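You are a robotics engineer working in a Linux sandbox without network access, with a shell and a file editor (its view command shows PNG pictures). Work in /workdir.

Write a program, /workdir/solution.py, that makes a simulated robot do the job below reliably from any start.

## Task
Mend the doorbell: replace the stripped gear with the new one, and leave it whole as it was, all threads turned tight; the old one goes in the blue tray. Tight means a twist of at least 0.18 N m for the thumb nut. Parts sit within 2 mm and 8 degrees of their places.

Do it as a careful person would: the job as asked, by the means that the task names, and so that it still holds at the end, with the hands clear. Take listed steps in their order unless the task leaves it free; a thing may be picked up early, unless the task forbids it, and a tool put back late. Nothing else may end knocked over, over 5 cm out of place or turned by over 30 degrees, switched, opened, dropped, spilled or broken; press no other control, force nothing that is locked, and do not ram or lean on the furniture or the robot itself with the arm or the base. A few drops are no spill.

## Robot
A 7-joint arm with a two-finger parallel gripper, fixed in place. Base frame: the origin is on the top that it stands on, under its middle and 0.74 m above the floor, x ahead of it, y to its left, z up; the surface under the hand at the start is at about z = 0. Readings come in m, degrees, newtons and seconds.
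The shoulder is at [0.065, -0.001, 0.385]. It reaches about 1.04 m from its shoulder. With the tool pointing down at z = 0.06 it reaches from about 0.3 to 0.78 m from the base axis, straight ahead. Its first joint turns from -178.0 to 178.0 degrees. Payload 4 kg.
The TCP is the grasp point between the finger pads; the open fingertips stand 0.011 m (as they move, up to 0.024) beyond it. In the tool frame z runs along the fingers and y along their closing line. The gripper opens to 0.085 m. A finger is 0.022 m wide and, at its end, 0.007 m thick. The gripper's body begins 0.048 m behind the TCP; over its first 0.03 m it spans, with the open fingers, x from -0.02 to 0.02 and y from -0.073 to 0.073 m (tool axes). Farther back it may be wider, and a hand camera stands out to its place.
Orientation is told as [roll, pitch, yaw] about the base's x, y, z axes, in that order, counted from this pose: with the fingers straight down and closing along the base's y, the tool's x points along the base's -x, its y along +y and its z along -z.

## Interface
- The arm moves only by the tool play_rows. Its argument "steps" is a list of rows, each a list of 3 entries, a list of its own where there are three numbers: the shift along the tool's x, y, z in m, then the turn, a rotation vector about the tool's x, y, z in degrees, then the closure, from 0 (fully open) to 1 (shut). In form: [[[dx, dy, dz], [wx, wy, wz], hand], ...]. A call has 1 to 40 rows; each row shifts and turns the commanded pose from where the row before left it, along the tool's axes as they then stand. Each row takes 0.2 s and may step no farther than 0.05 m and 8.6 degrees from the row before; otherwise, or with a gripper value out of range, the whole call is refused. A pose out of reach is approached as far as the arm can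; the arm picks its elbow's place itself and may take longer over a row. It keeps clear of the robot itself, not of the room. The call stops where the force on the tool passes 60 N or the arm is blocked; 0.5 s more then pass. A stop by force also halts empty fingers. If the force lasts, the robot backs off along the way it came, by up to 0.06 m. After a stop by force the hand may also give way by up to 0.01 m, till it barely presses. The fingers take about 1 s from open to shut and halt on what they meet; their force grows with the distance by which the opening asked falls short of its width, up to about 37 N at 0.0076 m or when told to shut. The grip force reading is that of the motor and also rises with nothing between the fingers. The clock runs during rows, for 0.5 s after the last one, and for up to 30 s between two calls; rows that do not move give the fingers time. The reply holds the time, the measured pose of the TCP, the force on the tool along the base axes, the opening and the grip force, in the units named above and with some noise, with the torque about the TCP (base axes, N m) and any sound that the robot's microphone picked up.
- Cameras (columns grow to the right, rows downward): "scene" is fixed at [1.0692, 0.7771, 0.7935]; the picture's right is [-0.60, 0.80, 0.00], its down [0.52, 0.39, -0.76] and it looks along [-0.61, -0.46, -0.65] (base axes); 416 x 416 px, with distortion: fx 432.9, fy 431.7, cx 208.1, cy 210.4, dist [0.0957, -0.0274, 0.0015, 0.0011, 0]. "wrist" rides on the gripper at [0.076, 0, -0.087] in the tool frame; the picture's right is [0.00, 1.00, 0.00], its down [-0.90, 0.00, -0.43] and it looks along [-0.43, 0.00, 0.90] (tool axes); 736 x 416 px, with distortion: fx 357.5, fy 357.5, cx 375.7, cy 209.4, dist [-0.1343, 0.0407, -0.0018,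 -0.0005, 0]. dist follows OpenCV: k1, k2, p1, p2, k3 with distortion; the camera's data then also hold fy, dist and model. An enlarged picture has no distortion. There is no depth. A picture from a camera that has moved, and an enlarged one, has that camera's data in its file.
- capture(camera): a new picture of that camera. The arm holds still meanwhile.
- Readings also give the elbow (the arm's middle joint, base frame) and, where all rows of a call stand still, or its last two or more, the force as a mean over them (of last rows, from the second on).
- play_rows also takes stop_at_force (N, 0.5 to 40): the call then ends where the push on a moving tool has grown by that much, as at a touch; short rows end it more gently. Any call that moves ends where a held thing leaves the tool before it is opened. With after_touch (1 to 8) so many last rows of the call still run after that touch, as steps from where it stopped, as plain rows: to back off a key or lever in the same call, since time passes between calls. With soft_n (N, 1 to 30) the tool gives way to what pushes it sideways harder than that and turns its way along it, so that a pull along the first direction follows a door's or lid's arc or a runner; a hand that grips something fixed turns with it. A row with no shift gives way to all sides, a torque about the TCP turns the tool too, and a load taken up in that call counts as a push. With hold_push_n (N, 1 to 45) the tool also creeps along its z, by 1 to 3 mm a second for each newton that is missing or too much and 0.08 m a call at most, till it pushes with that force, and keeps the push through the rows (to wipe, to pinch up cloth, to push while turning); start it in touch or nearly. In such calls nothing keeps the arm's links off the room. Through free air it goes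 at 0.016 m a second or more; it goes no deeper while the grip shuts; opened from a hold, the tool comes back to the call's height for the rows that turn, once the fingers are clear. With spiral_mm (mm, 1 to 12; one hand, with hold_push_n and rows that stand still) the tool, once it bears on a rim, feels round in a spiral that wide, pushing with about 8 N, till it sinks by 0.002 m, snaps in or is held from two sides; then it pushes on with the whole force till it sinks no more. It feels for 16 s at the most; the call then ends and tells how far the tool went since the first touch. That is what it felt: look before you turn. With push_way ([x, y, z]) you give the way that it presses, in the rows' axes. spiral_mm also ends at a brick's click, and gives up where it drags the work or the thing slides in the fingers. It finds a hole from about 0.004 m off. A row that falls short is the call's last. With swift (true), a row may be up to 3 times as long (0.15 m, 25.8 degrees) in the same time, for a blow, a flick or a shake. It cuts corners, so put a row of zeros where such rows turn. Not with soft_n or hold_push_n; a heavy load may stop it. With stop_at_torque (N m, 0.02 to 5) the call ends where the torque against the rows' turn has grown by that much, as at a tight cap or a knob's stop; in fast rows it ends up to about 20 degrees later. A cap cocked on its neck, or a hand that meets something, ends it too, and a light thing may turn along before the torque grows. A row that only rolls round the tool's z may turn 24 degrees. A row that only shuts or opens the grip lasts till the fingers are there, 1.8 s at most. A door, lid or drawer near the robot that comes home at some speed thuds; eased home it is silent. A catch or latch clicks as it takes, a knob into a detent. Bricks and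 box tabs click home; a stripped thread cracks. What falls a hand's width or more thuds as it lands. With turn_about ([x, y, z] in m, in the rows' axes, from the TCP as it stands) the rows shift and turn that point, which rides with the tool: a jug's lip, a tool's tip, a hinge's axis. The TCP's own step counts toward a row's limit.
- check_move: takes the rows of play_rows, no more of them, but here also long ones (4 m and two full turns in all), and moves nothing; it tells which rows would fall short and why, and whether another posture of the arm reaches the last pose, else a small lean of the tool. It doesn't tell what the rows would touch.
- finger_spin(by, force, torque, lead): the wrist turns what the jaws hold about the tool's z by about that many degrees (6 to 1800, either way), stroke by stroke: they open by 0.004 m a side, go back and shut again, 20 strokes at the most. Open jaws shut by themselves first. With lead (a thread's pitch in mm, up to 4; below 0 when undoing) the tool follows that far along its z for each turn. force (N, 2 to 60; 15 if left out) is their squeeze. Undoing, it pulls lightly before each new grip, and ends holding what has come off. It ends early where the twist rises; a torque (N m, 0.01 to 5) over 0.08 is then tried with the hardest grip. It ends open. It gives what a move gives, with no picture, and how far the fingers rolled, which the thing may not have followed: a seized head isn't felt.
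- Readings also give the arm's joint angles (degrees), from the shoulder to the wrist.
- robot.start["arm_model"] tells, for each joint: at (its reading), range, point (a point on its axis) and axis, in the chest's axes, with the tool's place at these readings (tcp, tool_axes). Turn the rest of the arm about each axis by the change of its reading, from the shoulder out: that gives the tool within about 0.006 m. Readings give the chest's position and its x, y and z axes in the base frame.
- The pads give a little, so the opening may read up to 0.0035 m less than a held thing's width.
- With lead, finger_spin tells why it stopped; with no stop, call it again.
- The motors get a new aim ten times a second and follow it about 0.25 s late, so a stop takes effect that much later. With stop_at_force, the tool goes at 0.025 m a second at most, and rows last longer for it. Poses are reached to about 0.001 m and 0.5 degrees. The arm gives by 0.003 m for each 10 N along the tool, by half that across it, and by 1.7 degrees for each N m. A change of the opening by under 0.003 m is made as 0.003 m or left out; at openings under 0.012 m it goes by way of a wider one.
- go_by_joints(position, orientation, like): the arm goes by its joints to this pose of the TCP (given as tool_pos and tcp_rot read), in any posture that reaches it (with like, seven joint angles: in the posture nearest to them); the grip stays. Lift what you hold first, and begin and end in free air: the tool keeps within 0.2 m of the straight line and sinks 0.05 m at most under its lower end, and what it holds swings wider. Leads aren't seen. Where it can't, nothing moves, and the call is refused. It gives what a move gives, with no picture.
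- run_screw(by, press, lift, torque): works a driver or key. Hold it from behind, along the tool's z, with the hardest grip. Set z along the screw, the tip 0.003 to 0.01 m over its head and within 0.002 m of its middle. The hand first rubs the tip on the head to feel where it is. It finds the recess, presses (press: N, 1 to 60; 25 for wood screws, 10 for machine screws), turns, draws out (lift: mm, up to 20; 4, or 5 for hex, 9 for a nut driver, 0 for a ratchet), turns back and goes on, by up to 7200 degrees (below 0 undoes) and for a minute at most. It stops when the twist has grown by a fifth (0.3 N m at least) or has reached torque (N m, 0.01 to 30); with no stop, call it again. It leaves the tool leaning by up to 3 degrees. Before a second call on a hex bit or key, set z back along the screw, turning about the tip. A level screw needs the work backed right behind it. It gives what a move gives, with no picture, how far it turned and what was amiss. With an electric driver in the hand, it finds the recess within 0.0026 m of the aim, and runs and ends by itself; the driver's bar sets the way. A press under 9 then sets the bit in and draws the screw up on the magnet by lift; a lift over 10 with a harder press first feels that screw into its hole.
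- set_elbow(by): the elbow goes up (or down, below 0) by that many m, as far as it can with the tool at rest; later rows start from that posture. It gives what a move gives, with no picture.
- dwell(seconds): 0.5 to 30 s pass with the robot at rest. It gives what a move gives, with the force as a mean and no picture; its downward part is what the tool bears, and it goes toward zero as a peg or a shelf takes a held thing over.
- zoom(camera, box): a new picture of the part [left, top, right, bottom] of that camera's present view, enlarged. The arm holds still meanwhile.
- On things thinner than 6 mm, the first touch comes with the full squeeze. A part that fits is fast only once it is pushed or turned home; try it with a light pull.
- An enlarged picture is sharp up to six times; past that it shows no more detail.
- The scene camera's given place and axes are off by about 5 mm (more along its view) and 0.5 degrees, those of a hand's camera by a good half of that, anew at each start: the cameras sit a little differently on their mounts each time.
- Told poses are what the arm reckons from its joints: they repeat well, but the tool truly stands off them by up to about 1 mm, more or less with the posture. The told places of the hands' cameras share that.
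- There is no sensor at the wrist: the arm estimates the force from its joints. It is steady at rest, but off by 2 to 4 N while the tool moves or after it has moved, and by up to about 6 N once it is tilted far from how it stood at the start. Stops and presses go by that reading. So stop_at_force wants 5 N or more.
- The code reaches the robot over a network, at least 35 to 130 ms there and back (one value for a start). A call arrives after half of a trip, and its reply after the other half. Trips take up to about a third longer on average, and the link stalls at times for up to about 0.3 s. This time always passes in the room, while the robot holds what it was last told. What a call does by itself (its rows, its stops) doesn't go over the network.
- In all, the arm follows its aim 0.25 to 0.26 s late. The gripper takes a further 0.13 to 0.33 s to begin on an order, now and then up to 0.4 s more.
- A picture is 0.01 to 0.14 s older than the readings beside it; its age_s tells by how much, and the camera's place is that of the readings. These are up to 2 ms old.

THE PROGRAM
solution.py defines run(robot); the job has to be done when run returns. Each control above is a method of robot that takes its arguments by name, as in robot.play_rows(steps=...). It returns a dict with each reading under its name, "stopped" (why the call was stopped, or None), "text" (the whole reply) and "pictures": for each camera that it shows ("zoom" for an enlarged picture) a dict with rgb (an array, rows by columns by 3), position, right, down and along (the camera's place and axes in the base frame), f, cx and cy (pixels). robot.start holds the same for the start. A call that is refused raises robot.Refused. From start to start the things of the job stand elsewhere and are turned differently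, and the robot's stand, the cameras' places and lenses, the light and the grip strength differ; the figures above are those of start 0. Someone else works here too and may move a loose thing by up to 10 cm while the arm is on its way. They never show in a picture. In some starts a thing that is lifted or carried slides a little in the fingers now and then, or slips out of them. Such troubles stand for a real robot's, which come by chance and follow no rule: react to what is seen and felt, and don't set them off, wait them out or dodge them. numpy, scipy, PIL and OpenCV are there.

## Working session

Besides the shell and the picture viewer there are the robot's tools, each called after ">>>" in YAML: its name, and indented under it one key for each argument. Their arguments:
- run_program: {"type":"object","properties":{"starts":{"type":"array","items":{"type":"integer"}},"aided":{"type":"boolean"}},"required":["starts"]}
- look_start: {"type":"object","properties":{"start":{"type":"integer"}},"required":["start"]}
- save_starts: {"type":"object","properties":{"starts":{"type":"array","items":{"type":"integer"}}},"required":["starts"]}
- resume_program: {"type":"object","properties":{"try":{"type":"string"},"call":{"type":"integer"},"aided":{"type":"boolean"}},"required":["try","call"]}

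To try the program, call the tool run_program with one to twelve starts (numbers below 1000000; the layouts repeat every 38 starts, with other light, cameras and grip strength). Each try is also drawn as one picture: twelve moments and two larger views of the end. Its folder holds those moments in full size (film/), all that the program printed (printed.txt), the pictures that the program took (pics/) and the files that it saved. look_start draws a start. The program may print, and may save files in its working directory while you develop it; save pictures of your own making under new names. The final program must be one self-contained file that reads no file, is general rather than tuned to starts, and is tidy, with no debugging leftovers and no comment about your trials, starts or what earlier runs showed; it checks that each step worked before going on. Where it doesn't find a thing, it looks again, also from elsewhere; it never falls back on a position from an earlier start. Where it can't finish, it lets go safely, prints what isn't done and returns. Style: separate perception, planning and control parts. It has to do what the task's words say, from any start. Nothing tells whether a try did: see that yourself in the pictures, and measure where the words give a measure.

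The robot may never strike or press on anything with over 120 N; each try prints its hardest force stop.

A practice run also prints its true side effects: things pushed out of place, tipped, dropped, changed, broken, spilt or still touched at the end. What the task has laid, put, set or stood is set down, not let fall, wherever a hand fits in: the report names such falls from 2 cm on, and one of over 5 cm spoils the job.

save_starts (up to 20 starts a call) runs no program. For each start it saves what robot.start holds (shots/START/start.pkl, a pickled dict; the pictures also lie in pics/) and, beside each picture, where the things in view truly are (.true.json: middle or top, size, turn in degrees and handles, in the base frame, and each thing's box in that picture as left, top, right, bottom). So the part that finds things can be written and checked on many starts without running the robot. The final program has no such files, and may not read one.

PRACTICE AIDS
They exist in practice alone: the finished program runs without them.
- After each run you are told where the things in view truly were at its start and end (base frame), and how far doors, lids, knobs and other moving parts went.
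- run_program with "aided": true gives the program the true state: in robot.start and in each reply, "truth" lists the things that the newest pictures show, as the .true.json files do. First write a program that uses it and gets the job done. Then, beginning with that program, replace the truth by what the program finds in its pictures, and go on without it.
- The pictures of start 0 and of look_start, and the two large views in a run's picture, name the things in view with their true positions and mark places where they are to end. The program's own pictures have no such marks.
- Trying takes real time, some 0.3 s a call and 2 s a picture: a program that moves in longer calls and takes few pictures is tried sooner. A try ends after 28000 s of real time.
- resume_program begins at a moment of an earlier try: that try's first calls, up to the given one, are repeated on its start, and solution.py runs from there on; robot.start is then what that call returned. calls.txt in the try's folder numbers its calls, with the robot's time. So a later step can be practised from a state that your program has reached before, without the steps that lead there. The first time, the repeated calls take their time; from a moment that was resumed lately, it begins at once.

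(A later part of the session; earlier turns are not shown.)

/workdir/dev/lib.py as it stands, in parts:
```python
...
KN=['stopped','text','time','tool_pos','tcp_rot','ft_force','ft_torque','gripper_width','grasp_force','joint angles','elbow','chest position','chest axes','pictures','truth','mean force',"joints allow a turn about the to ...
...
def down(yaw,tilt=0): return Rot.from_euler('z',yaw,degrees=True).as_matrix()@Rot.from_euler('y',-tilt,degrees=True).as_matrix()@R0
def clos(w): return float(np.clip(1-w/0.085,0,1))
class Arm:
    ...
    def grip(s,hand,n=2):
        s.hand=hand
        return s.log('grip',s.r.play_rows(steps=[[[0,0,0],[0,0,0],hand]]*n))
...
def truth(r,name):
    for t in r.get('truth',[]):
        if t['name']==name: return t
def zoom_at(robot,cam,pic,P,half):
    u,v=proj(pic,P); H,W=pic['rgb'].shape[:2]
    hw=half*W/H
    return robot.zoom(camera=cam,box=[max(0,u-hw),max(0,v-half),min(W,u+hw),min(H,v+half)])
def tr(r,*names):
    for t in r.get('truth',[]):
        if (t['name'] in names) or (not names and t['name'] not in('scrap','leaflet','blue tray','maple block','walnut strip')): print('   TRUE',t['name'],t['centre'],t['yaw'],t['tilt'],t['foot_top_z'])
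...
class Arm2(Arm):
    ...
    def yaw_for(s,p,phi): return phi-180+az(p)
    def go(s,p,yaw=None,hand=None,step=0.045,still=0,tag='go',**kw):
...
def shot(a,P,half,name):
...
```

```bash
cd /workdir; d=$(ls -d runs/* | tail -1); ls $d;  cat $d/printed.txt | sed 's/ F \[.*\] w/ w/' | cut -c1-130 | head -64
```

```text
calls.txt
film
film.png
finger_20_-1.pkl
finger_20_1.pkl
finger_36_-1.pkl
finger_36_1.pkl
finger_60_-1.pkl
finger_60_1.pkl
finger_85_-1.pkl
finger_85_1.pkl
new_gear.pkl
old_gear.pkl
old_hand.pkl
pics
pinion_hand.pkl
post-135.pkl
post-225.pkl
post-315.pkl
post-45.pkl
post_a.pkl
post_pinion.pkl
post_striker.pkl
printed.txt
red striker_table.pkl
solution.py
spindle.pkl
steel pinion_table.pkl
striker_grip.pkl
striker_hand.pkl
stripped gear_table.pkl
go[ 0.5657 -0.1273  0.135 ] -135.0 t 151.4 p [0.5659, -0.1273, 0.136] rot [-0.2, 0.1, -135.2] w 0.0848 g 0.1   {}
elbow t 152.2 p [0.5659, -0.1273, 0.1359] rot [-0.2, 0.1, -135.3] w 0.0848 g 0.1   {'out of reach, approached as far as the arm ca
[-20.2, 47.4, -9.7, 89.6, 10.0, 44.1, 51.1]
  settle[ 0.5657 -0.1273  0.135 ] -135.0 t 153.0 p [0.565, -0.1272, 0.1341] rot [-0.2, 0.1, -135.3] w 0.0848 g 0.1   {}
  settle[ 0.5657 -0.1273  0.135 ] -135.0 t 153.8 p [0.5664, -0.1273, 0.1354] rot [-0.2, 0.1, -135.3] w 0.0848 g 0.1   {}
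  settle[ 0.5657 -0.1273  0.135 ] -135.0 t 154.6 p [0.5654, -0.127, 0.1343] rot [-0.2, 0.1, -135.3] w 0.0848 g 0.1   {}
  settle[ 0.5657 -0.1273  0.135 ] -135.0 t 155.3 p [0.5658, -0.1274, 0.1358] rot [-0.2, 0.1, -135.3] w 0.0848 g 0.1   {}
go[ 0.5657 -0.1273  0.09  ] -135.0 t 157.0 p [0.565, -0.1271, 0.0904] rot [-0.1, -0.3, -135.3] w 0.0404 g 0.1   {}
go[ 0.5657 -0.1273  0.066 ] -135.0 t 158.2 p [0.5656, -0.1276, 0.0663] rot [-0.1, -0.4, -135.3] w 0.0404 g 0.2   {}
  settle[ 0.5657 -0.1273  0.066 ] -135.0 t 158.9 p [0.5659, -0.1265, 0.0667] rot [-0.1, -0.3, -135.3] w 0.0404 g 0.0   {}
  settle[ 0.5657 -0.1273  0.066 ] -135.0 t 159.7 p [0.5656, -0.1279, 0.0653] rot [-0.1, -0.3, -135.3] w 0.0404 g 0.0   {}
  settle[ 0.5657 -0.1273  0.066 ] -135.0 t 160.5 p [0.5654, -0.1277, 0.0663] rot [-0.1, -0.3, -135.3] w 0.0404 g 0.1   {}
  settle[ 0.5657 -0.1273  0.066 ] -135.0 t 161.2 p [0.566, -0.1267, 0.0662] rot [-0.1, -0.3, -135.3] w 0.0404 g 0.0   {}
grip t 162.6 p [0.5659, -0.1265, 0.0653] rot [-0.1, -0.3, -135.3] w 0.0281 g 37.8   {}
go[ 0.5657 -0.1273  0.135 ] -135.0 t 166.1 p [0.5661, -0.1266, 0.1355] rot [-0.1, -0.3, -135.3] w 0.0281 g 38.0   {}
   TRUE red striker [0.566, -0.127, 0.115] -135.0 0 [0.109, 0.12]
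go[ 0.66  -0.22   0.135] -135.0 t 168.1 p [0.6596, -0.2191, 0.1358] rot [-0.1, -0.3, -135.3] w 0.0281 g 37.9   {}
go[ 0.66  -0.22   0.038] -135.0 t 169.4 p [0.6599, -0.2189, 0.0382] rot [-0.1, -0.3, -135.3] w 0.0281 g 37.8   {}
go[ 0.66  -0.22   0.016] -135.0 t 171.1 p [0.6603, -0.2193, 0.0259] rot [-0.1, -0.3, -135.3] w 0.0281 g 37.4 STOP stopped in row 5
   TRUE red striker [0.66, -0.22, 0.005] -135.0 0 [0.0, 0.01]
grip t 172.4 p [0.6601, -0.2193, 0.0258] rot [-0.1, -0.3, -135.3] w 0.04 g 0.0   {}
go[ 0.66  -0.22   0.075] -135.0 t 173.4 p [0.6596, -0.2194, 0.0747] rot [-0.1, -0.3, -135.3] w 0.04 g 0.0   {}
grip t 175.0 p [0.66, -0.2191, 0.0746] rot [-0.1, -0.3, -135.3] w 0.0852 g 0.0   {}
go[ 0.66 -0.22  0.14] -135.0 t 176.0 p [0.6599, -0.219, 0.1402] rot [-0.1, -0.3, -135.3] w 0.0852 g 0.0   {}
go[ 0.5657 -0.1273  0.135 ] -135.0 t 178.0 p [0.5664, -0.1265, 0.1351] rot [-0.1, -0.3, -135.3] w 0.0852 g 0.0   {}
go[ 0.5657 -0.1273  0.09  ] -135.0 t 179.2 p [0.5661, -0.1268, 0.0899] rot [-0.2, -0.4, -135.4] w 0.0319 g 0.1   {}
go[ 0.5657 -0.1273  0.066 ] -135.0 t 181.2 p [0.5656, -0.127, 0.0664] rot [-0.1, -0.3, -135.4] w 0.0319 g 0.1   {}
  settle[ 0.5657 -0.1273  0.066 ] -135.0 t 181.9 p [0.5656, -0.1266, 0.0654] rot [-0.1, -0.3, -135.4] w 0.0319 g 0.1   {}
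  settle[ 0.5657 -0.1273  0.066 ] -135.0 t 182.7 p [0.5657, -0.1268, 0.0663] rot [-0.1, -0.3, -135.4] w 0.0319 g 0.1   {}
  settle[ 0.5657 -0.1273  0.066 ] -135.0 t 183.5 p [0.5664, -0.1281, 0.0664] rot [-0.2, -0.3, -135.4] w 0.0319 g 0.1   {}
  settle[ 0.5657 -0.1273  0.066 ] -135.0 t 184.2 p [0.5655, -0.1268, 0.0654] rot [-0.1, -0.3, -135.4] w 0.0319 g 0.1   {}
grip t 185.6 p [0.5656, -0.127, 0.0654] rot [-0.1, -0.3, -135.4] w 0.018 g 37.8   {}
go[ 0.5657 -0.1273  0.135 ] -135.0 t 189.0 p [0.565, -0.1266, 0.1349] rot [-0.2, -0.3, -135.4] w 0.018 g 37.5   {}
   TRUE steel pinion [0.565, -0.127, 0.108] 134.0 0 [0.097, 0.12]
go[ 0.72  -0.25   0.135] -135.0 t 190.8 p [0.7197, -0.25, 0.134] rot [-0.1, -0.2, -135.3] w 0.018 g 37.2   {}
go[ 0.72  -0.25   0.051] -135.0 t 191.8 p [0.7199, -0.2504, 0.0504] rot [0.1, -0.2, -135.3] w 0.018 g 37.6   {}
go[ 0.72  -0.25   0.029] -135.0 t 193.5 p [0.7198, -0.2509, 0.0382] rot [-0.1, -0.2, -135.3] w 0.018 g 38.0 STOP stopped in row 5:
   TRUE steel pinion [0.72, -0.251, 0.012] 135.0 0 [0.0, 0.023]
grip t 194.7 p [0.7189, -0.2507, 0.038] rot [-0.1, -0.2, -135.3] w 0.0324 g 0.0   {}
go[ 0.72  -0.25   0.075] -135.0 t 195.4 p [0.7181, -0.2503, 0.0741] rot [-0.1, -0.2, -135.3] w 0.0324 g 0.0   {}
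grip t 197.4 p [0.7189, -0.2508, 0.0745] rot [0.0, -0.1, -135.3] w 0.0852 g 0.1   {}
go[ 0.72 -0.25  0.14] -135.0 t 198.5 p [0.7199, -0.2499, 0.1397] rot [0.1, -0.1, -135.3] w 0.0852 g 0.1   {}
go[ 0.5862 -0.1478  0.135 ] -225.0 t 201.6 p [0.5863, -0.1478, 0.1336] rot [-0.1, 0.0, 134.8] w 0.0852 g 0.1   {}
elbow t 203.0 p [0.5865, -0.1479, 0.1337] rot [-0.1, 0.0, 134.9] w 0.0852 g 0.1   {'out of reach, approached as far as the arm can
[-4.9, 50.0, 19.3, 84.9, -19.9, 48.4, -14.0]
go[ 0.5862 -0.1478  0.09  ] -225.0 t 204.7 p [0.5858, -0.1477, 0.0902] rot [-0.1, 0.0, 134.8] w 0.0852 g 0.2   {}
go[ 0.5862 -0.1478  0.07  ] -225.0 t 206.1 p [0.5862, -0.1475, 0.0707] rot [-0.1, 0.0, 134.9] w 0.0484 g 0.0   {}
go[ 0.5862 -0.1478  0.051 ] -225.0 t 207.1 p [0.5865, -0.1476, 0.0515] rot [-0.1, 0.0, 134.9] w 0.0484 g 0.1   {}
  settle[ 0.5862 -0.1478  0.051 ] -225.0 t 207.8 p [0.5861, -0.1473, 0.0514] rot [-0.1, 0.0, 134.9] w 0.0484 g 0.2   {}
  settle[ 0.5862 -0.1478  0.051 ] -225.0 t 208.6 p [0.5858, -0.1484, 0.0505] rot [-0.1, 0.0, 134.9] w 0.0484 g 0.1   {}
  settle[ 0.5862 -0.1478  0.051 ] -225.0 t 209.4 p [0.5861, -0.1474, 0.0515] rot [-0.1, 0.0, 134.9] w 0.0484 g 0.1   {}
  settle[ 0.5862 -0.1478  0.051 ] -225.0 t 210.2 p [0.5861, -0.1473, 0.0504] rot [-0.1, 0.0, 134.9] w 0.0484 g 0.1   {}
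grip t 212.1 p [0.586, -0.1485, 0.0501] rot [0.0, -0.1, 134.9] w 0.0355 g 37.8   {}
go[ 0.5862 -0.1478  0.075 ] -225.0 t 214.4 p [0.5859, -0.148, 0.074] rot [-0.1, -0.1, 134.9] w 0.0355 g 37.8   {}
   TRUE stripped gear [0.586, -0.147, 0.055] 135.0 0 [0.051, 0.059]
go[ 0.5862 -0.1478  0.135 ] -225.0 t 215.5 p [0.5862, -0.1477, 0.134] rot [-0.1, -0.1, 134.9] w 0.0355 g 37.5   {}
go[0.389 0.021 0.135] -225.0 t 217.2 p [0.3899, 0.0217, 0.1346] rot [0.1, -0.2, 134.8] w 0.0355 g 37.0   {}
go[0.389 0.021 0.04 ] -225.0 t 218.6 p [0.3893, 0.0213, 0.039] rot [0.1, -0.4, 134.8] w 0.0355 g 37.2   {}
go[0.389 0.021 0.018] -225.0 t 220.2 p [0.3903, 0.0216, 0.027] rot [0.1, -0.3, 134.8] w 0.0355 g 38.6 STOP stopped in row 5: the f
   TRUE stripped gear [0.39, 0.023, 0.008] 135.0 0 [0.004, 0.012]
grip t 221.4 p [0.3903, 0.0216, 0.0269] rot [0.1, -0.3, 134.8] w 0.0488 g 0.1   {}
go[0.389 0.021 0.075] -225.0 t 222.3 p [0.3893, 0.0213, 0.0757] rot [0.0, -0.3, 134.7] w 0.0488 g 0.1   {}
grip t 223.7 p [0.3897, 0.0216, 0.075] rot [0.0, -0.3, 134.7] w 0.0852 g 0.0   {}
go[0.389 0.021 0.14 ] -225.0 t 224.8 p [0.3902, 0.0216, 0.14] rot [-0.2, -0.2, 134.7] w 0.0852 g 0.0   {}
```

```bash
cd /workdir; cat > dev/pk.py <<'E'
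import sys,pickle,cv2,numpy as np
out,cols,scale,d=sys.argv[1],int(sys.argv[2]),float(sys.argv[3]),sys.argv[4]
o=[]
for n in sys.argv[5:]:
    i=pickle.load(open(f'{d}/{n}.pkl','rb'))['pic']['rgb'][:,:,::-1]
    c=np.zeros((416,736,3),np.uint8);c[:i.shape[0],:i.shape[1]]=i
    c=cv2.resize(c,None,fx=scale,fy=scale,interpolation=cv2.INTER_AREA)
    cv2.putText(c,n,(3,12),0,0.45,(0,255,255),1);o.append(c)
while len(o)%cols:o.append(np.zeros_like(o[0]))
cv2.imwrite(out,np.vstack([np.hstack(o[k:k+cols]) for k in range(0,len(o),cols)]))
E
python3 dev/pk.py dev/a.png 3 0.8 runs/010_start10 striker_hand "red striker_table" post_pinion pinion_hand "steel pinion_table" old_gear old_hand spindle post-135 new_gear finger_85_1 finger_36_-1
```

```text
(no output)
```

View /workdir/dev/a.png

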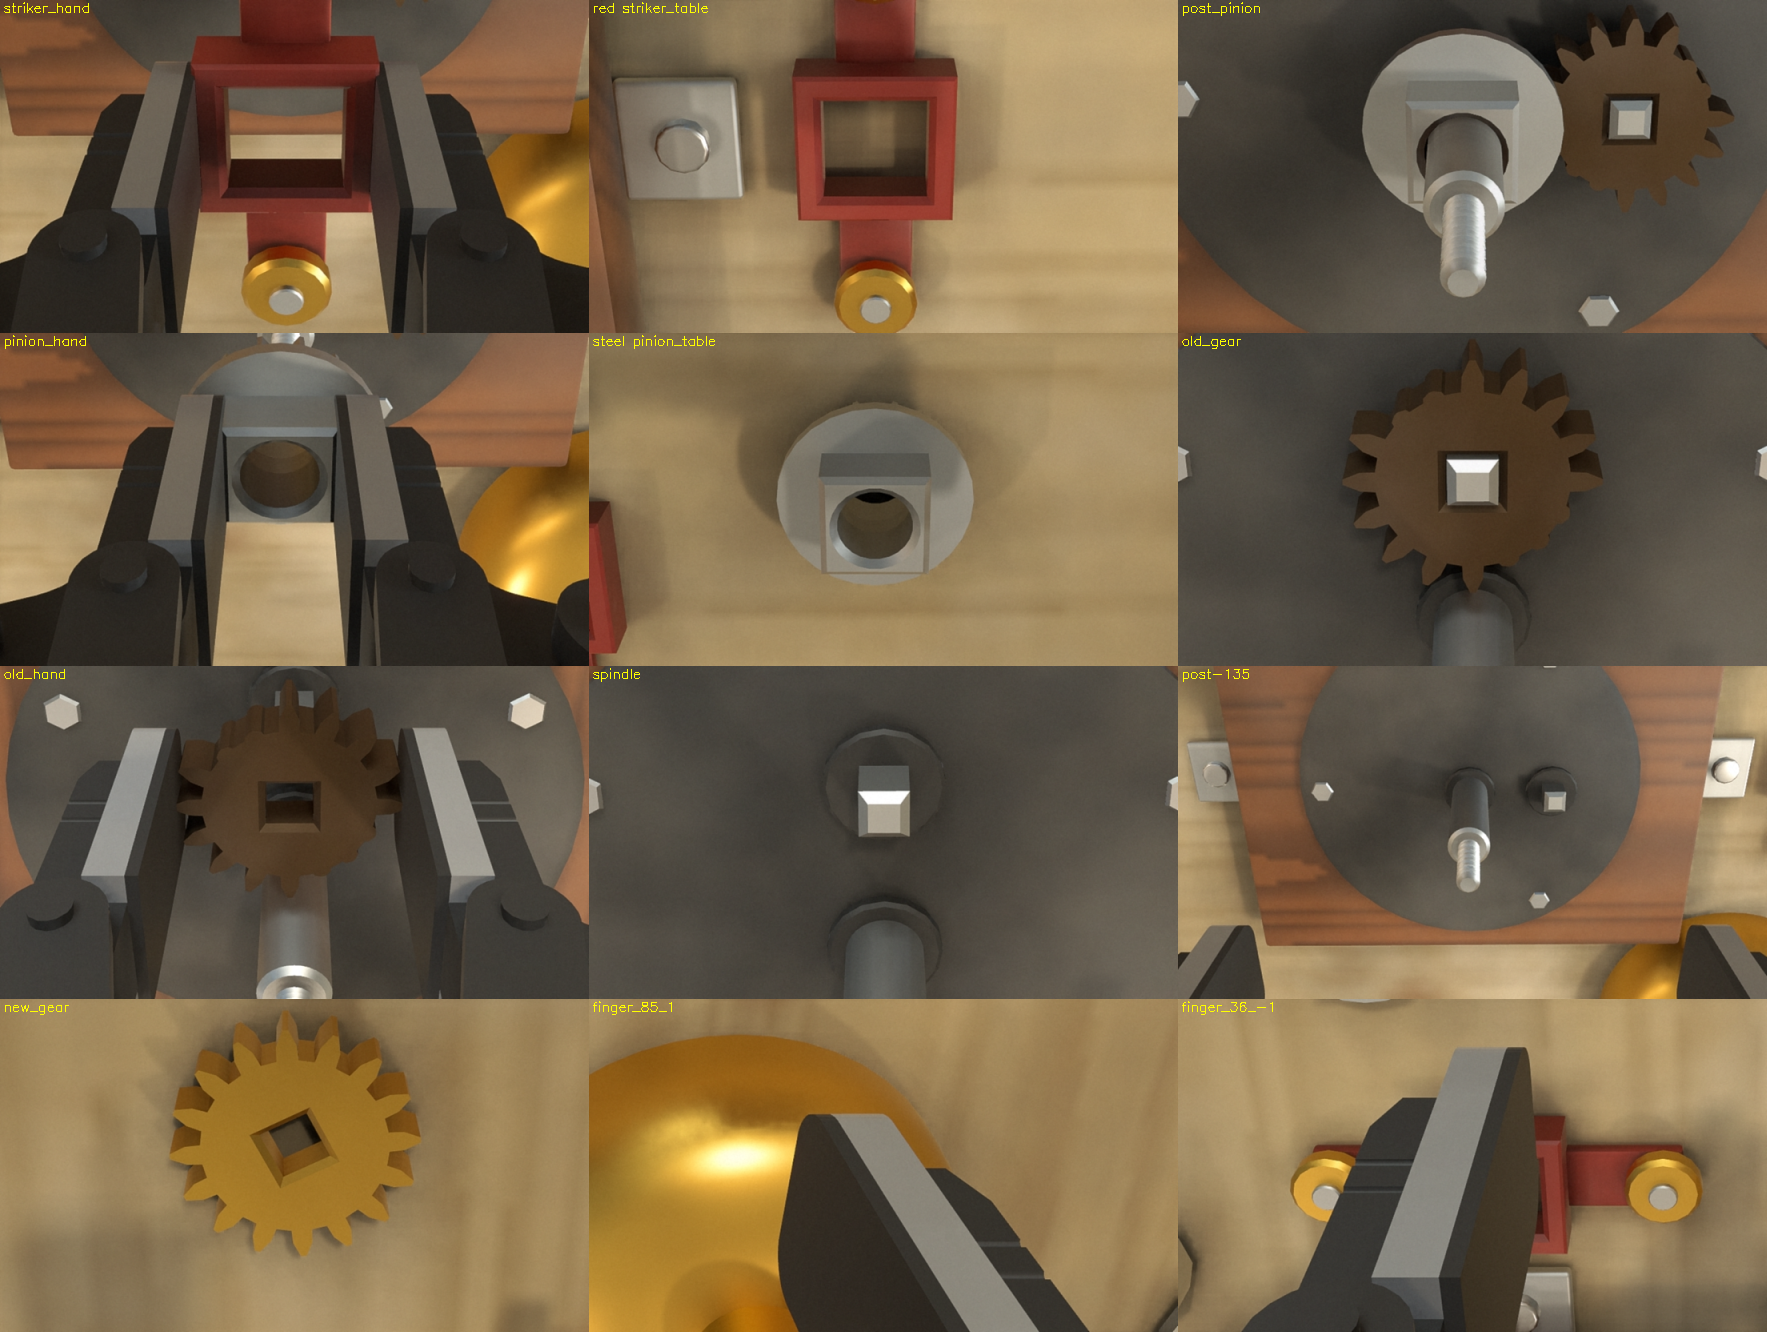

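```bash
cd /workdir; cat > dev/e1.py <<'E'
def run(robot):
    robot.start=robot.dwell(seconds=0.5)
    a=Arm2(robot,clos(0.02)); sc=robot.capture(camera='scene')['pictures']['scene']
    a.R=down(a.yaw)
    n=np.array([0.5657,-0.1273,0.094])
    def fit(name,src,yaw,zg,w,dst,yaw2,zhi,zend,carry=0.135,rel=True):
        S=lambda z:np.array([src[0],src[1],z]); D=lambda z:np.array([dst[0],dst[1],z])
        a.go(S(max(0.135,a.p[2])),yaw,hand=clos(w)); a.go(S(zg+0.02)); a.go(S(zg),step=0.01)
        r=a.grip(1.,1); tr(r,name)
        a.go(S(carry)); a.go(D(carry),yaw2); r=a.go(D(zhi)); tr(r,name)
        r=a.go(D(zend-0.004),step=0.003,stop_at_force=8,tag='INS'); tr(r,name)
        if rel:
            r=a.grip(clos(w),1); a.go(D(0.14)); r=zoom_at(robot,'scene',sc,D(0.05),35); tr(r,name)
    fit('new gear',(0.687,-0.348),-198,0.0245,0.05,(n[0]+0.0205,n[1]-0.0205),-225,0.067,0.0515)
    fit('steel pinion',(0.7193,-0.2508),-135,0.0385,0.032,n,-135,0.135,0.0655,carry=0.14)
    fit('red striker',(0.6601,-0.2196),-135,0.026,0.04,n,-135,0.08,0.066)
    fit('brass gong',(0.5603,-0.2905),-105,0.0612,0.04,n,-105,0.115,0.097,carry=0.17)
    fit('thumb nut',(0.7017,-0.1492),-105,0.0268,0.04,n,-75,0.125,0.1148,carry=0.14,rel=False)
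    P=lambda z:np.array([n[0],n[1],z])
    z=a.p[2]-0.001
    a.go(P(z))
    for k in range(11):
        r=a.go(P(z),a.yaw-240,stop_at_torque=0.3,tag='TURN'); tr(r,'thumb nut')
        if r['stopped']: print(r['text']); break
        z=max(0.1088,z-0.00067)
        a.grip(clos(0.036),1)
        a.go(P(z),a.yaw+240)
        a.grip(1.,1)
E
cat dev/lib.py dev/e1.py > solution.py
```

```text
(no output)
```

>>> resume_program:
  try: "runs/010_start10"
  call: 197
  aided: true

```text
start 10: the program ran to its end; ended at 437 s after 92 calls; force stops 0; side effects: db nut is still touched; picture: runs/011_start10/film.png
truly, at the start (base frame, m): new gear middle [0.687, -0.348, 0.004], turned -108.0 degrees; brass gong middle [0.566, -0.127, 0.059], turned 135.0 degrees; thumb nut middle [0.566, -0.127, 0.094], turned 135.0 degrees; scrap top [0.389, 0.021, 0.004], turned 131.0 degrees; leaflet middle [0.292, -0.223, 0.133], turned 118.0 degrees; blue tray middle [0.389, 0.021, 0.013], turned 131.0 degrees
truly, at the end (base frame, m): new gear middle [0.586, -0.147, 0.031], turned -135.0 degrees; brass gong middle [0.565, -0.127, 0.059], turned 135.0 degrees; thumb nut middle [0.566, -0.127, 0.094], turned 0.0 degrees; stripped gear middle [0.39, 0.023, 0.008], turned 135.0 degrees; scrap top [0.389, 0.021, 0.004], turned 131.0 degrees; blue tray middle [0.389, 0.021, 0.013], turned 131.0 degrees; leaflet middle [0.292, -0.223, 0.133], turned 118.0 degrees
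.0 0 [0.083, 0.108]
grip t 408.7 p [0.5653, -0.1264, 0.113] rot [0.1, 0.1, 44.6] F [-0.8, 0.4, -0.4] T [-0.26, 0.01, 0.07] w 0.036 g 0.0   {}
go[ 0.5657 -0.1273  0.1125] -75.0 t 412.7 p [0.565, -0.1269, 0.1117] rot [-0.2, -0.2, -75.2] F [-2.6, 0.5, -0.4] T [-0.16, -0.34, 0.31] w 0.036 g 0.1   {}
grip t 414.0 p [0.5649, -0.1266, 0.1119] rot [-0.3, -0.2, -75.3] F [-4.0, 0.1, 0.5] T [-0.01, -0.16, 0.13] w 0.026 g 37.8   {}
TURN[ 0.5657 -0.1273  0.1125] -315.0 t 418.1 p [0.5646, -0.1286, 0.1118] rot [0.0, 0.3, 44.1] F [-1.3, -5.1, -1.1] T [0.19, -0.04, 0.25] w 0.0256 g 37.6   {}
   TRUE thumb nut [0.566, -0.127, 0.095] -108.0 0 [0.083, 0.107]
grip t 419.4 p [0.5652, -0.1266, 0.1126] rot [-0.1, 0.3, 44.6] F [0.1, -0.2, -2.5] T [-0.09, 0.06, 0.04] w 0.0364 g 0.1   {}
go[ 0.5657 -0.1273  0.1118] -75.0 t 423.4 p [0.5652, -0.1267, 0.1113] rot [0.0, -0.2, -75.2] F [-1.2, 0.3, -0.3] T [-0.03, -0.07, 0.12] w 0.0364 g 0.0   {}
grip t 424.7 p [0.5648, -0.1267, 0.1113] rot [-0.1, -0.1, -75.4] F [-2.0, 0.0, 0.1] T [-0.03, -0.05, 0.14] w 0.0256 g 38.2   {}
TURN[ 0.5657 -0.1273  0.1118] -315.0 t 429.8 p [0.5646, -0.1287, 0.111] rot [0.1, 0.4, 44.2] F [-1.2, -4.4, -1.6] T [-0.02, 0.07, 0.24] w 0.0256 g 38.1   {}
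   TRUE thumb nut [0.566, -0.127, 0.094] 12.0 0 [0.082, 0.107]
grip t 431.0 p [0.5653, -0.1264, 0.112] rot [0.1, 0.4, 44.7] F [0.1, 0.5, -1.3] T [0.05, -0.04, 0.21] w 0.0364 g 0.1   {}
go[ 0.5657 -0.1273  0.1112] -75.0 t 434.9 p [0.5649, -0.1269, 0.1109] rot [-0.1, -0.2, -75.4] F [-0.9, 0.5, -0.4] T [-0.04, 0.03, 0.13] w 0.0364 g 0.0   {}
grip t 436.3 p [0.5648, -0.1268, 0.1109] rot [-0.2, -0.2, -75.5] F [-0.9, 0.5, -0.1] T [-0.07, 0.05, 0.13] w 0.026 g 37.7   {}
TURN[ 0.5657 -0.1273  0.1112] -315.0 t 437.4 p [0.5651, -0.1265, 0.1108] rot [-0.2, -0.1, -92.3] F [-2.0, 0.4, -1.2] T [0.06, -0.36, -0.05] w 0.026 g 37.8 STOP stopped in row 2: the torque grew by the amount asked; the commanded p {}
   TRUE thumb nut [0.566, -0.127, 0.094] 0.0 0 [0.082, 0.106]
time: 437.4
tool_pos: [0.5651, -0.1265, 0.1108]
tcp_rot: [-0.2, -0.1, -92.3]
ft_force: [-2.0, 0.4, -1.2]
ft_torque: [0.06, -0.36, -0.05]
gripper_width: 0.026
grasp_force: 37.8
joint angles: [-26.7, 51.6, -21.4, 89.9, 24.8, 43.4, 82.1]
elbow: [0.351, -0.153, 0.6478]
joints allow a turn about the tool's z of: [320.0, -120.0]
chest position: [-0.0, 0.0, 0.3848]
chest axes: [[1.0, 0.0, 0.0], [0.0, 1.0, 0.0], [0.0, 0.0, 1.0]]
stopped in row 2: the torque grew by the amount asked; the commanded pose is now the measured one
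```

```bash
cd /workdir; d=$(ls -d runs/* | tail -1); cat $d/printed.txt | grep -A1 -E "^(INS|TURN)" | grep -v '^--' | cut -c1-200
```

```text
INS[ 0.5862 -0.1478  0.0475] -225.0 t 271.9 p [0.5856, -0.1481, 0.0515] rot [0.0, -0.4, 134.9] F [-1.6, -0.9, 0.1] T [-0.02, 0.02, 0.2] w 0.0355 g 37.6 STOP stopped in row 7: the force on the tool cha
   TRUE new gear [0.586, -0.147, 0.031] -135.0 0 [0.027, 0.035]
INS[ 0.5657 -0.1273  0.0615] -135.0 t 292.7 p [0.5657, -0.127, 0.0658] rot [-0.1, 0.1, -135.3] F [-0.5, -0.7, 0.7] T [0.06, -0.01, 0.27] w 0.018 g 37.6 STOP stopped in row 25: the force on the tool ch
   TRUE steel pinion [0.566, -0.127, 0.039] 135.0 0 [0.027, 0.05]
INS[ 0.5657 -0.1273  0.062 ] -135.0 t 308.7 p [0.566, -0.1273, 0.066] rot [-0.2, -0.3, -135.2] F [-1.2, 0.3, 0.3] T [-0.21, 0.21, 0.06] w 0.0281 g 38.1 STOP stopped in row 7: the force on the tool cha
   TRUE red striker [0.566, -0.127, 0.045] -135.0 0 [0.04, 0.05]
INS[ 0.5657 -0.1273  0.093 ] -105.0 t 322.3 p [0.5649, -0.1264, 0.0975] rot [-0.2, -0.1, -105.0] F [-2.0, -0.2, -3.2] T [-0.01, -0.16, 0.24] w 0.0256 g 37.6 STOP stopped in row 8: the force on the too
   TRUE brass gong [0.565, -0.127, 0.059] 135.0 0 [0.036, 0.082]
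INS[ 0.5657 -0.1273  0.1108] -75.0 t 334.8 p [0.5649, -0.1274, 0.1182] rot [-0.2, 0.0, -75.2] F [-1.8, 0.0, -2.2] T [-0.14, -0.08, 0.06] w 0.026 g 38.2 STOP stopped in row 5: the force on the tool cha
   TRUE thumb nut [0.566, -0.127, 0.1] 14.0 0 [0.088, 0.113]
TURN[ 0.5657 -0.1273  0.1172] -315.0 t 339.8 p [0.565, -0.1283, 0.118] rot [-0.1, 0.2, 44.7] F [-6.2, -2.9, 1.0] T [0.08, -0.17, 0.18] w 0.026 g 37.6   {}
   TRUE thumb nut [0.566, -0.127, 0.1] 134.0 0 [0.087, 0.112]
TURN[ 0.5657 -0.1273  0.1165] -315.0 t 351.8 p [0.5644, -0.1286, 0.1166] rot [0.0, -0.1, 44.4] F [-3.1, -3.6, -1.3] T [0.19, 0.12, -0.08] w 0.0256 g 38.0   {}
   TRUE thumb nut [0.566, -0.127, 0.099] -106.0 0 [0.087, 0.111]
TURN[ 0.5657 -0.1273  0.1159] -315.0 t 362.5 p [0.5645, -0.1285, 0.1152] rot [0.0, 0.3, 44.4] F [-2.8, -2.0, -0.4] T [-0.44, -0.15, 0.31] w 0.0256 g 37.9   {}
   TRUE thumb nut [0.566, -0.127, 0.098] 14.0 0 [0.086, 0.111]
TURN[ 0.5657 -0.1273  0.1152] -315.0 t 372.9 p [0.5646, -0.1285, 0.1147] rot [-0.1, -0.1, 44.2] F [-3.4, -3.3, -1.6] T [-0.05, 0.14, 0.28] w 0.026 g 37.9   {}
   TRUE thumb nut [0.566, -0.127, 0.098] 133.0 0 [0.085, 0.11]
TURN[ 0.5657 -0.1273  0.1145] -315.0 t 386.1 p [0.5644, -0.1287, 0.1142] rot [-0.1, 0.1, 44.4] F [-2.0, -2.6, -2.1] T [0.07, 0.08, -0.13] w 0.0256 g 37.9   {}
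   TRUE thumb nut [0.566, -0.127, 0.097] -107.0 0 [0.085, 0.109]
TURN[ 0.5657 -0.1273  0.1138] -315.0 t 396.6 p [0.5649, -0.1285, 0.1136] rot [0.0, 0.4, 44.3] F [-2.3, -5.0, 0.1] T [0.08, 0.08, 0.17] w 0.0256 g 38.0   {}
   TRUE thumb nut [0.566, -0.127, 0.096] 13.0 0 [0.084, 0.109]
TURN[ 0.5657 -0.1273  0.1132] -315.0 t 407.5 p [0.5644, -0.1287, 0.1127] rot [-0.1, 0.3, 44.2] F [-1.8, -3.0, -0.3] T [-0.24, -0.05, 0.07] w 0.026 g 37.8   {}
   TRUE thumb nut [0.566, -0.127, 0.096] 132.0 0 [0.083, 0.108]
TURN[ 0.5657 -0.1273  0.1125] -315.0 t 418.1 p [0.5646, -0.1286, 0.1118] rot [0.0, 0.3, 44.1] F [-1.3, -5.1, -1.1] T [0.19, -0.04, 0.25] w 0.0256 g 37.6   {}
   TRUE thumb nut [0.566, -0.127, 0.095] -108.0 0 [0.083, 0.107]
TURN[ 0.5657 -0.1273  0.1118] -315.0 t 429.8 p [0.5646, -0.1287, 0.111] rot [0.1, 0.4, 44.2] F [-1.2, -4.4, -1.6] T [-0.02, 0.07, 0.24] w 0.0256 g 38.1   {}
   TRUE thumb nut [0.566, -0.127, 0.094] 12.0 0 [0.082, 0.107]
TURN[ 0.5657 -0.1273  0.1112] -315.0 t 437.4 p [0.5651, -0.1265, 0.1108] rot [-0.2, -0.1, -92.3] F [-2.0, 0.4, -1.2] T [0.06, -0.36, -0.05] w 0.026 g 37.8 STOP stopped in row 2: the torque grew by the
   TRUE thumb nut [0.566, -0.127, 0.094] 0.0 0 [0.082, 0.106]
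```

```bash
cd /workdir; cat > dev/e1.py <<'E'
def run(robot):
    robot.start=robot.dwell(seconds=0.5)
    def step(d,h=1.):
        r=robot.play_rows(steps=[[[0,0,0],[0,0,d],h]]+[[[0,0,0],[0,0,0],h]]*2)
        t=truth(r,'thumb nut')
        print(d,'yaw',r['tcp_rot'][2],'Tz',r['ft_torque'][2],'w',r['gripper_width'],'nut',t['yaw'],t['centre'][2],{k:r[k] for k in r if k not in KN})
    step(0)
    for i in range(14): step(-3)
    for i in range(30): step(3)
    for i in range(3): step(8)
    step(0,0.55); step(0,0.55)
    r=robot.finger_spin(by=60,force=30,torque=0.3,lead=1.0); print(r['text']); tr(r,'thumb nut')
E
cat dev/lib.py dev/e1.py > solution.py
```

```text
(no output)
```

>>> resume_program:
  try: "runs/011_start10"
  call: 289
  aided: true

```text
start 10: the program ran to its end; ended at 512 s after 52 calls; force stops 0; side effects: none; picture: runs/012_start10/film.png
truly, at the start (base frame, m): new gear middle [0.687, -0.348, 0.004], turned -108.0 degrees; brass gong middle [0.566, -0.127, 0.059], turned 135.0 degrees; thumb nut middle [0.566, -0.127, 0.094], turned 135.0 degrees; scrap top [0.389, 0.021, 0.004], turned 131.0 degrees; leaflet middle [0.292, -0.223, 0.133], turned 118.0 degrees; blue tray middle [0.389, 0.021, 0.013], turned 131.0 degrees
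truly, at the end (base frame, m): brass gong middle [0.565, -0.128, 0.059], turned 134.0 degrees; thumb nut middle [0.566, -0.127, 0.094], turned -14.0 degrees; stripped gear middle [0.39, 0.023, 0.008], turned 135.0 degrees; scrap top [0.389, 0.021, 0.004], turned 131.0 degrees; blue tray middle [0.389, 0.021, 0.013], turned 131.0 degrees; leaflet middle [0.292, -0.223, 0.133], turned 118.0 degrees
5.0 0.094 {}
-3 yaw -65.2 Tz 0.13 w 0.026 nut 27.0 0.094 {}
-3 yaw -62.1 Tz -0.02 w 0.026 nut 31.0 0.094 {}
-3 yaw -59.2 Tz 0.21 w 0.026 nut 33.0 0.094 {}
-3 yaw -56.1 Tz 0.04 w 0.026 nut 37.0 0.094 {}
-3 yaw -53.1 Tz 0.11 w 0.026 nut 40.0 0.094 {}
-3 yaw -50.2 Tz 0.02 w 0.026 nut 43.0 0.094 {}
3 yaw -52.9 Tz 0.09 w 0.026 nut 40.0 0.094 {}
3 yaw -55.9 Tz 0.05 w 0.026 nut 37.0 0.094 {}
3 yaw -58.8 Tz -0.01 w 0.026 nut 34.0 0.094 {}
3 yaw -61.8 Tz 0.07 w 0.026 nut 31.0 0.094 {}
3 yaw -65.1 Tz 0.17 w 0.026 nut 28.0 0.094 {}
3 yaw -68.0 Tz 0.25 w 0.026 nut 25.0 0.094 {}
3 yaw -70.8 Tz 0.38 w 0.026 nut 22.0 0.094 {}
3 yaw -74.1 Tz 0.32 w 0.026 nut 19.0 0.094 {}
3 yaw -77.1 Tz 0.07 w 0.026 nut 16.0 0.094 {}
3 yaw -80.1 Tz 0.09 w 0.026 nut 13.0 0.094 {}
3 yaw -82.8 Tz 0.15 w 0.026 nut 11.0 0.094 {}
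3 yaw -85.8 Tz 0.3 w 0.026 nut 8.0 0.094 {}
3 yaw -88.7 Tz 0.17 w 0.026 nut 5.0 0.094 {}
3 yaw -91.8 Tz 0.11 w 0.026 nut 2.0 0.094 {}
3 yaw -94.6 Tz 0.09 w 0.026 nut 0.0 0.094 {}
3 yaw -97.6 Tz 0.24 w 0.0256 nut 0.0 0.094 {}
3 yaw -100.7 Tz 0.4 w 0.0256 nut 0.0 0.094 {}
3 yaw -103.7 Tz 0.19 w 0.0256 nut -2.0 0.094 {}
3 yaw -106.5 Tz 0.24 w 0.0256 nut -4.0 0.094 {}
3 yaw -109.7 Tz 0.29 w 0.0256 nut -6.0 0.094 {}
3 yaw -112.6 Tz 0.19 w 0.0256 nut -7.0 0.094 {}
3 yaw -115.6 Tz 0.3 w 0.0256 nut -10.0 0.094 {}
3 yaw -118.8 Tz 0.44 w 0.026 nut -11.0 0.094 {}
3 yaw -121.5 Tz 0.31 w 0.026 nut -12.0 0.094 {}
3 yaw -124.6 Tz 0.36 w 0.026 nut -12.0 0.094 {}
3 yaw -127.7 Tz 0.38 w 0.026 nut -12.0 0.094 {}
3 yaw -130.9 Tz 0.25 w 0.0256 nut -12.0 0.094 {}
3 yaw -133.6 Tz 0.17 w 0.0256 nut -12.0 0.094 {}
3 yaw -136.4 Tz 0.24 w 0.0256 nut -13.0 0.094 {}
3 yaw -139.7 Tz 0.43 w 0.0256 nut -13.0 0.094 {}
8 yaw -147.6 Tz 0.24 w 0.026 nut -13.0 0.094 {}
8 yaw -155.7 Tz 0.23 w 0.0256 nut -13.0 0.094 {}
8 yaw -163.6 Tz 0.43 w 0.0256 nut -13.0 0.094 {}
0 yaw -163.6 Tz 0.21 w 0.0384 nut -13.0 0.094 {}
0 yaw -163.6 Tz 0.22 w 0.0384 nut -13.0 0.094 {}
time: 511.7
tool_pos: [0.5654, -0.1278, 0.1109]
tcp_rot: [0.1, -0.2, 174.9]
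ft_force: [-1.0, 0.6, -1.3]
mean force: [-0.92, 0.56, -1.35]
ft_torque: [-0.11, 0.02, 0.14]
gripper_width: 0.0389
grasp_force: 0.1
joint angles: [-12.9, 49.2, 2.3, 90.5, -2.5, 40.6, 11.2]
elbow: [0.3689, -0.0769, 0.6598]
chest position: [-0.0, 0.0, 0.3848]
chest axes: [[1.0, 0.0, 0.0], [0.0, 1.0, 0.0], [0.0, 0.0, 1.0]]
fingers rolled: 21.0
strokes: 2
stopped: the twist at the wrist rose to the torque asked for
   TRUE thumb nut [0.566, -0.127, 0.094] -14.0 0 [0.082, 0.106]
```

```bash
cd /workdir; d=$(ls -d runs/* | tail -1); cat $d/printed.txt | head -40| cut -c1-200
```

```text
0 yaw -92.1 Tz 0.02 w 0.026 nut 1.0 0.094 {}
-3 yaw -89.2 Tz 0.02 w 0.026 nut 3.0 0.094 {}
-3 yaw -86.3 Tz 0.07 w 0.026 nut 6.0 0.094 {}
-3 yaw -83.0 Tz 0.07 w 0.026 nut 10.0 0.094 {}
-3 yaw -80.1 Tz 0.01 w 0.026 nut 12.0 0.094 {}
-3 yaw -77.0 Tz 0.06 w 0.026 nut 16.0 0.094 {}
-3 yaw -74.0 Tz 0.09 w 0.026 nut 19.0 0.094 {}
-3 yaw -71.2 Tz 0.05 w 0.026 nut 21.0 0.094 {}
-3 yaw -67.9 Tz 0.11 w 0.026 nut 25.0 0.094 {}
-3 yaw -65.2 Tz 0.13 w 0.026 nut 27.0 0.094 {}
-3 yaw -62.1 Tz -0.02 w 0.026 nut 31.0 0.094 {}
-3 yaw -59.2 Tz 0.21 w 0.026 nut 33.0 0.094 {}
-3 yaw -56.1 Tz 0.04 w 0.026 nut 37.0 0.094 {}
-3 yaw -53.1 Tz 0.11 w 0.026 nut 40.0 0.094 {}
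-3 yaw -50.2 Tz 0.02 w 0.026 nut 43.0 0.094 {}
3 yaw -52.9 Tz 0.09 w 0.026 nut 40.0 0.094 {}
3 yaw -55.9 Tz 0.05 w 0.026 nut 37.0 0.094 {}
3 yaw -58.8 Tz -0.01 w 0.026 nut 34.0 0.094 {}
3 yaw -61.8 Tz 0.07 w 0.026 nut 31.0 0.094 {}
3 yaw -65.1 Tz 0.17 w 0.026 nut 28.0 0.094 {}
3 yaw -68.0 Tz 0.25 w 0.026 nut 25.0 0.094 {}
3 yaw -70.8 Tz 0.38 w 0.026 nut 22.0 0.094 {}
3 yaw -74.1 Tz 0.32 w 0.026 nut 19.0 0.094 {}
3 yaw -77.1 Tz 0.07 w 0.026 nut 16.0 0.094 {}
3 yaw -80.1 Tz 0.09 w 0.026 nut 13.0 0.094 {}
3 yaw -82.8 Tz 0.15 w 0.026 nut 11.0 0.094 {}
3 yaw -85.8 Tz 0.3 w 0.026 nut 8.0 0.094 {}
3 yaw -88.7 Tz 0.17 w 0.026 nut 5.0 0.094 {}
3 yaw -91.8 Tz 0.11 w 0.026 nut 2.0 0.094 {}
3 yaw -94.6 Tz 0.09 w 0.026 nut 0.0 0.094 {}
3 yaw -97.6 Tz 0.24 w 0.0256 nut 0.0 0.094 {}
3 yaw -100.7 Tz 0.4 w 0.0256 nut 0.0 0.094 {}
3 yaw -103.7 Tz 0.19 w 0.0256 nut -2.0 0.094 {}
3 yaw -106.5 Tz 0.24 w 0.0256 nut -4.0 0.094 {}
3 yaw -109.7 Tz 0.29 w 0.0256 nut -6.0 0.094 {}
3 yaw -112.6 Tz 0.19 w 0.0256 nut -7.0 0.094 {}
3 yaw -115.6 Tz 0.3 w 0.0256 nut -10.0 0.094 {}
3 yaw -118.8 Tz 0.44 w 0.026 nut -11.0 0.094 {}
3 yaw -121.5 Tz 0.31 w 0.026 nut -12.0 0.094 {}
3 yaw -124.6 Tz 0.36 w 0.026 nut -12.0 0.094 {}
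```

```bash
cd /workdir
cat > dev/e1.py <<'E'
def run(robot):
    a=Arm2(robot); sc=robot.start['pictures']['scene']
    g=truth(robot.start,'brass gong'); n=np.array(g['centre']); by=g['yaw']
    a.go([a.p[0],a.p[1],0.33])
    d=n[:2]-[0.06,0]; c=np.array([0.06,0])+d*min(1,0.6/np.linalg.norm(d))
    out={}
    sg=1 if a.last['joint angles'][6]>0 else -1
    for phi in (90*sg,-90*sg):
        a.go([c[0],c[1],0.33],a.yaw_for(c,phi)); r=robot.capture(camera='wrist'); out['over%d'%phi]=(r['pictures']['wrist'],a.last['tool_pos'],a.last['tcp_rot'],r['truth'])
    pickle.dump(out,open('over.pkl','wb'))
    a.go([n[0],n[1],0.2])
    for k,phi in enumerate((-120*sg,0,120*sg)):
        a.go([n[0],n[1],0.14],a.yaw_for(n,phi),hand=clos(0.06)); shot(a,[n[0],n[1],0.09],60,'nut%d'%k)
    a.go([n[0],n[1],0.16],hand=clos(0.02)); a.grip(clos(0.02),1); shot(a,a.p+a.R@[0.011,0,0.005],70,'fingers')
    a.grip(1.,1)
E
cat dev/lib.py dev/e1.py > solution.py
```

```text
(no output)
```

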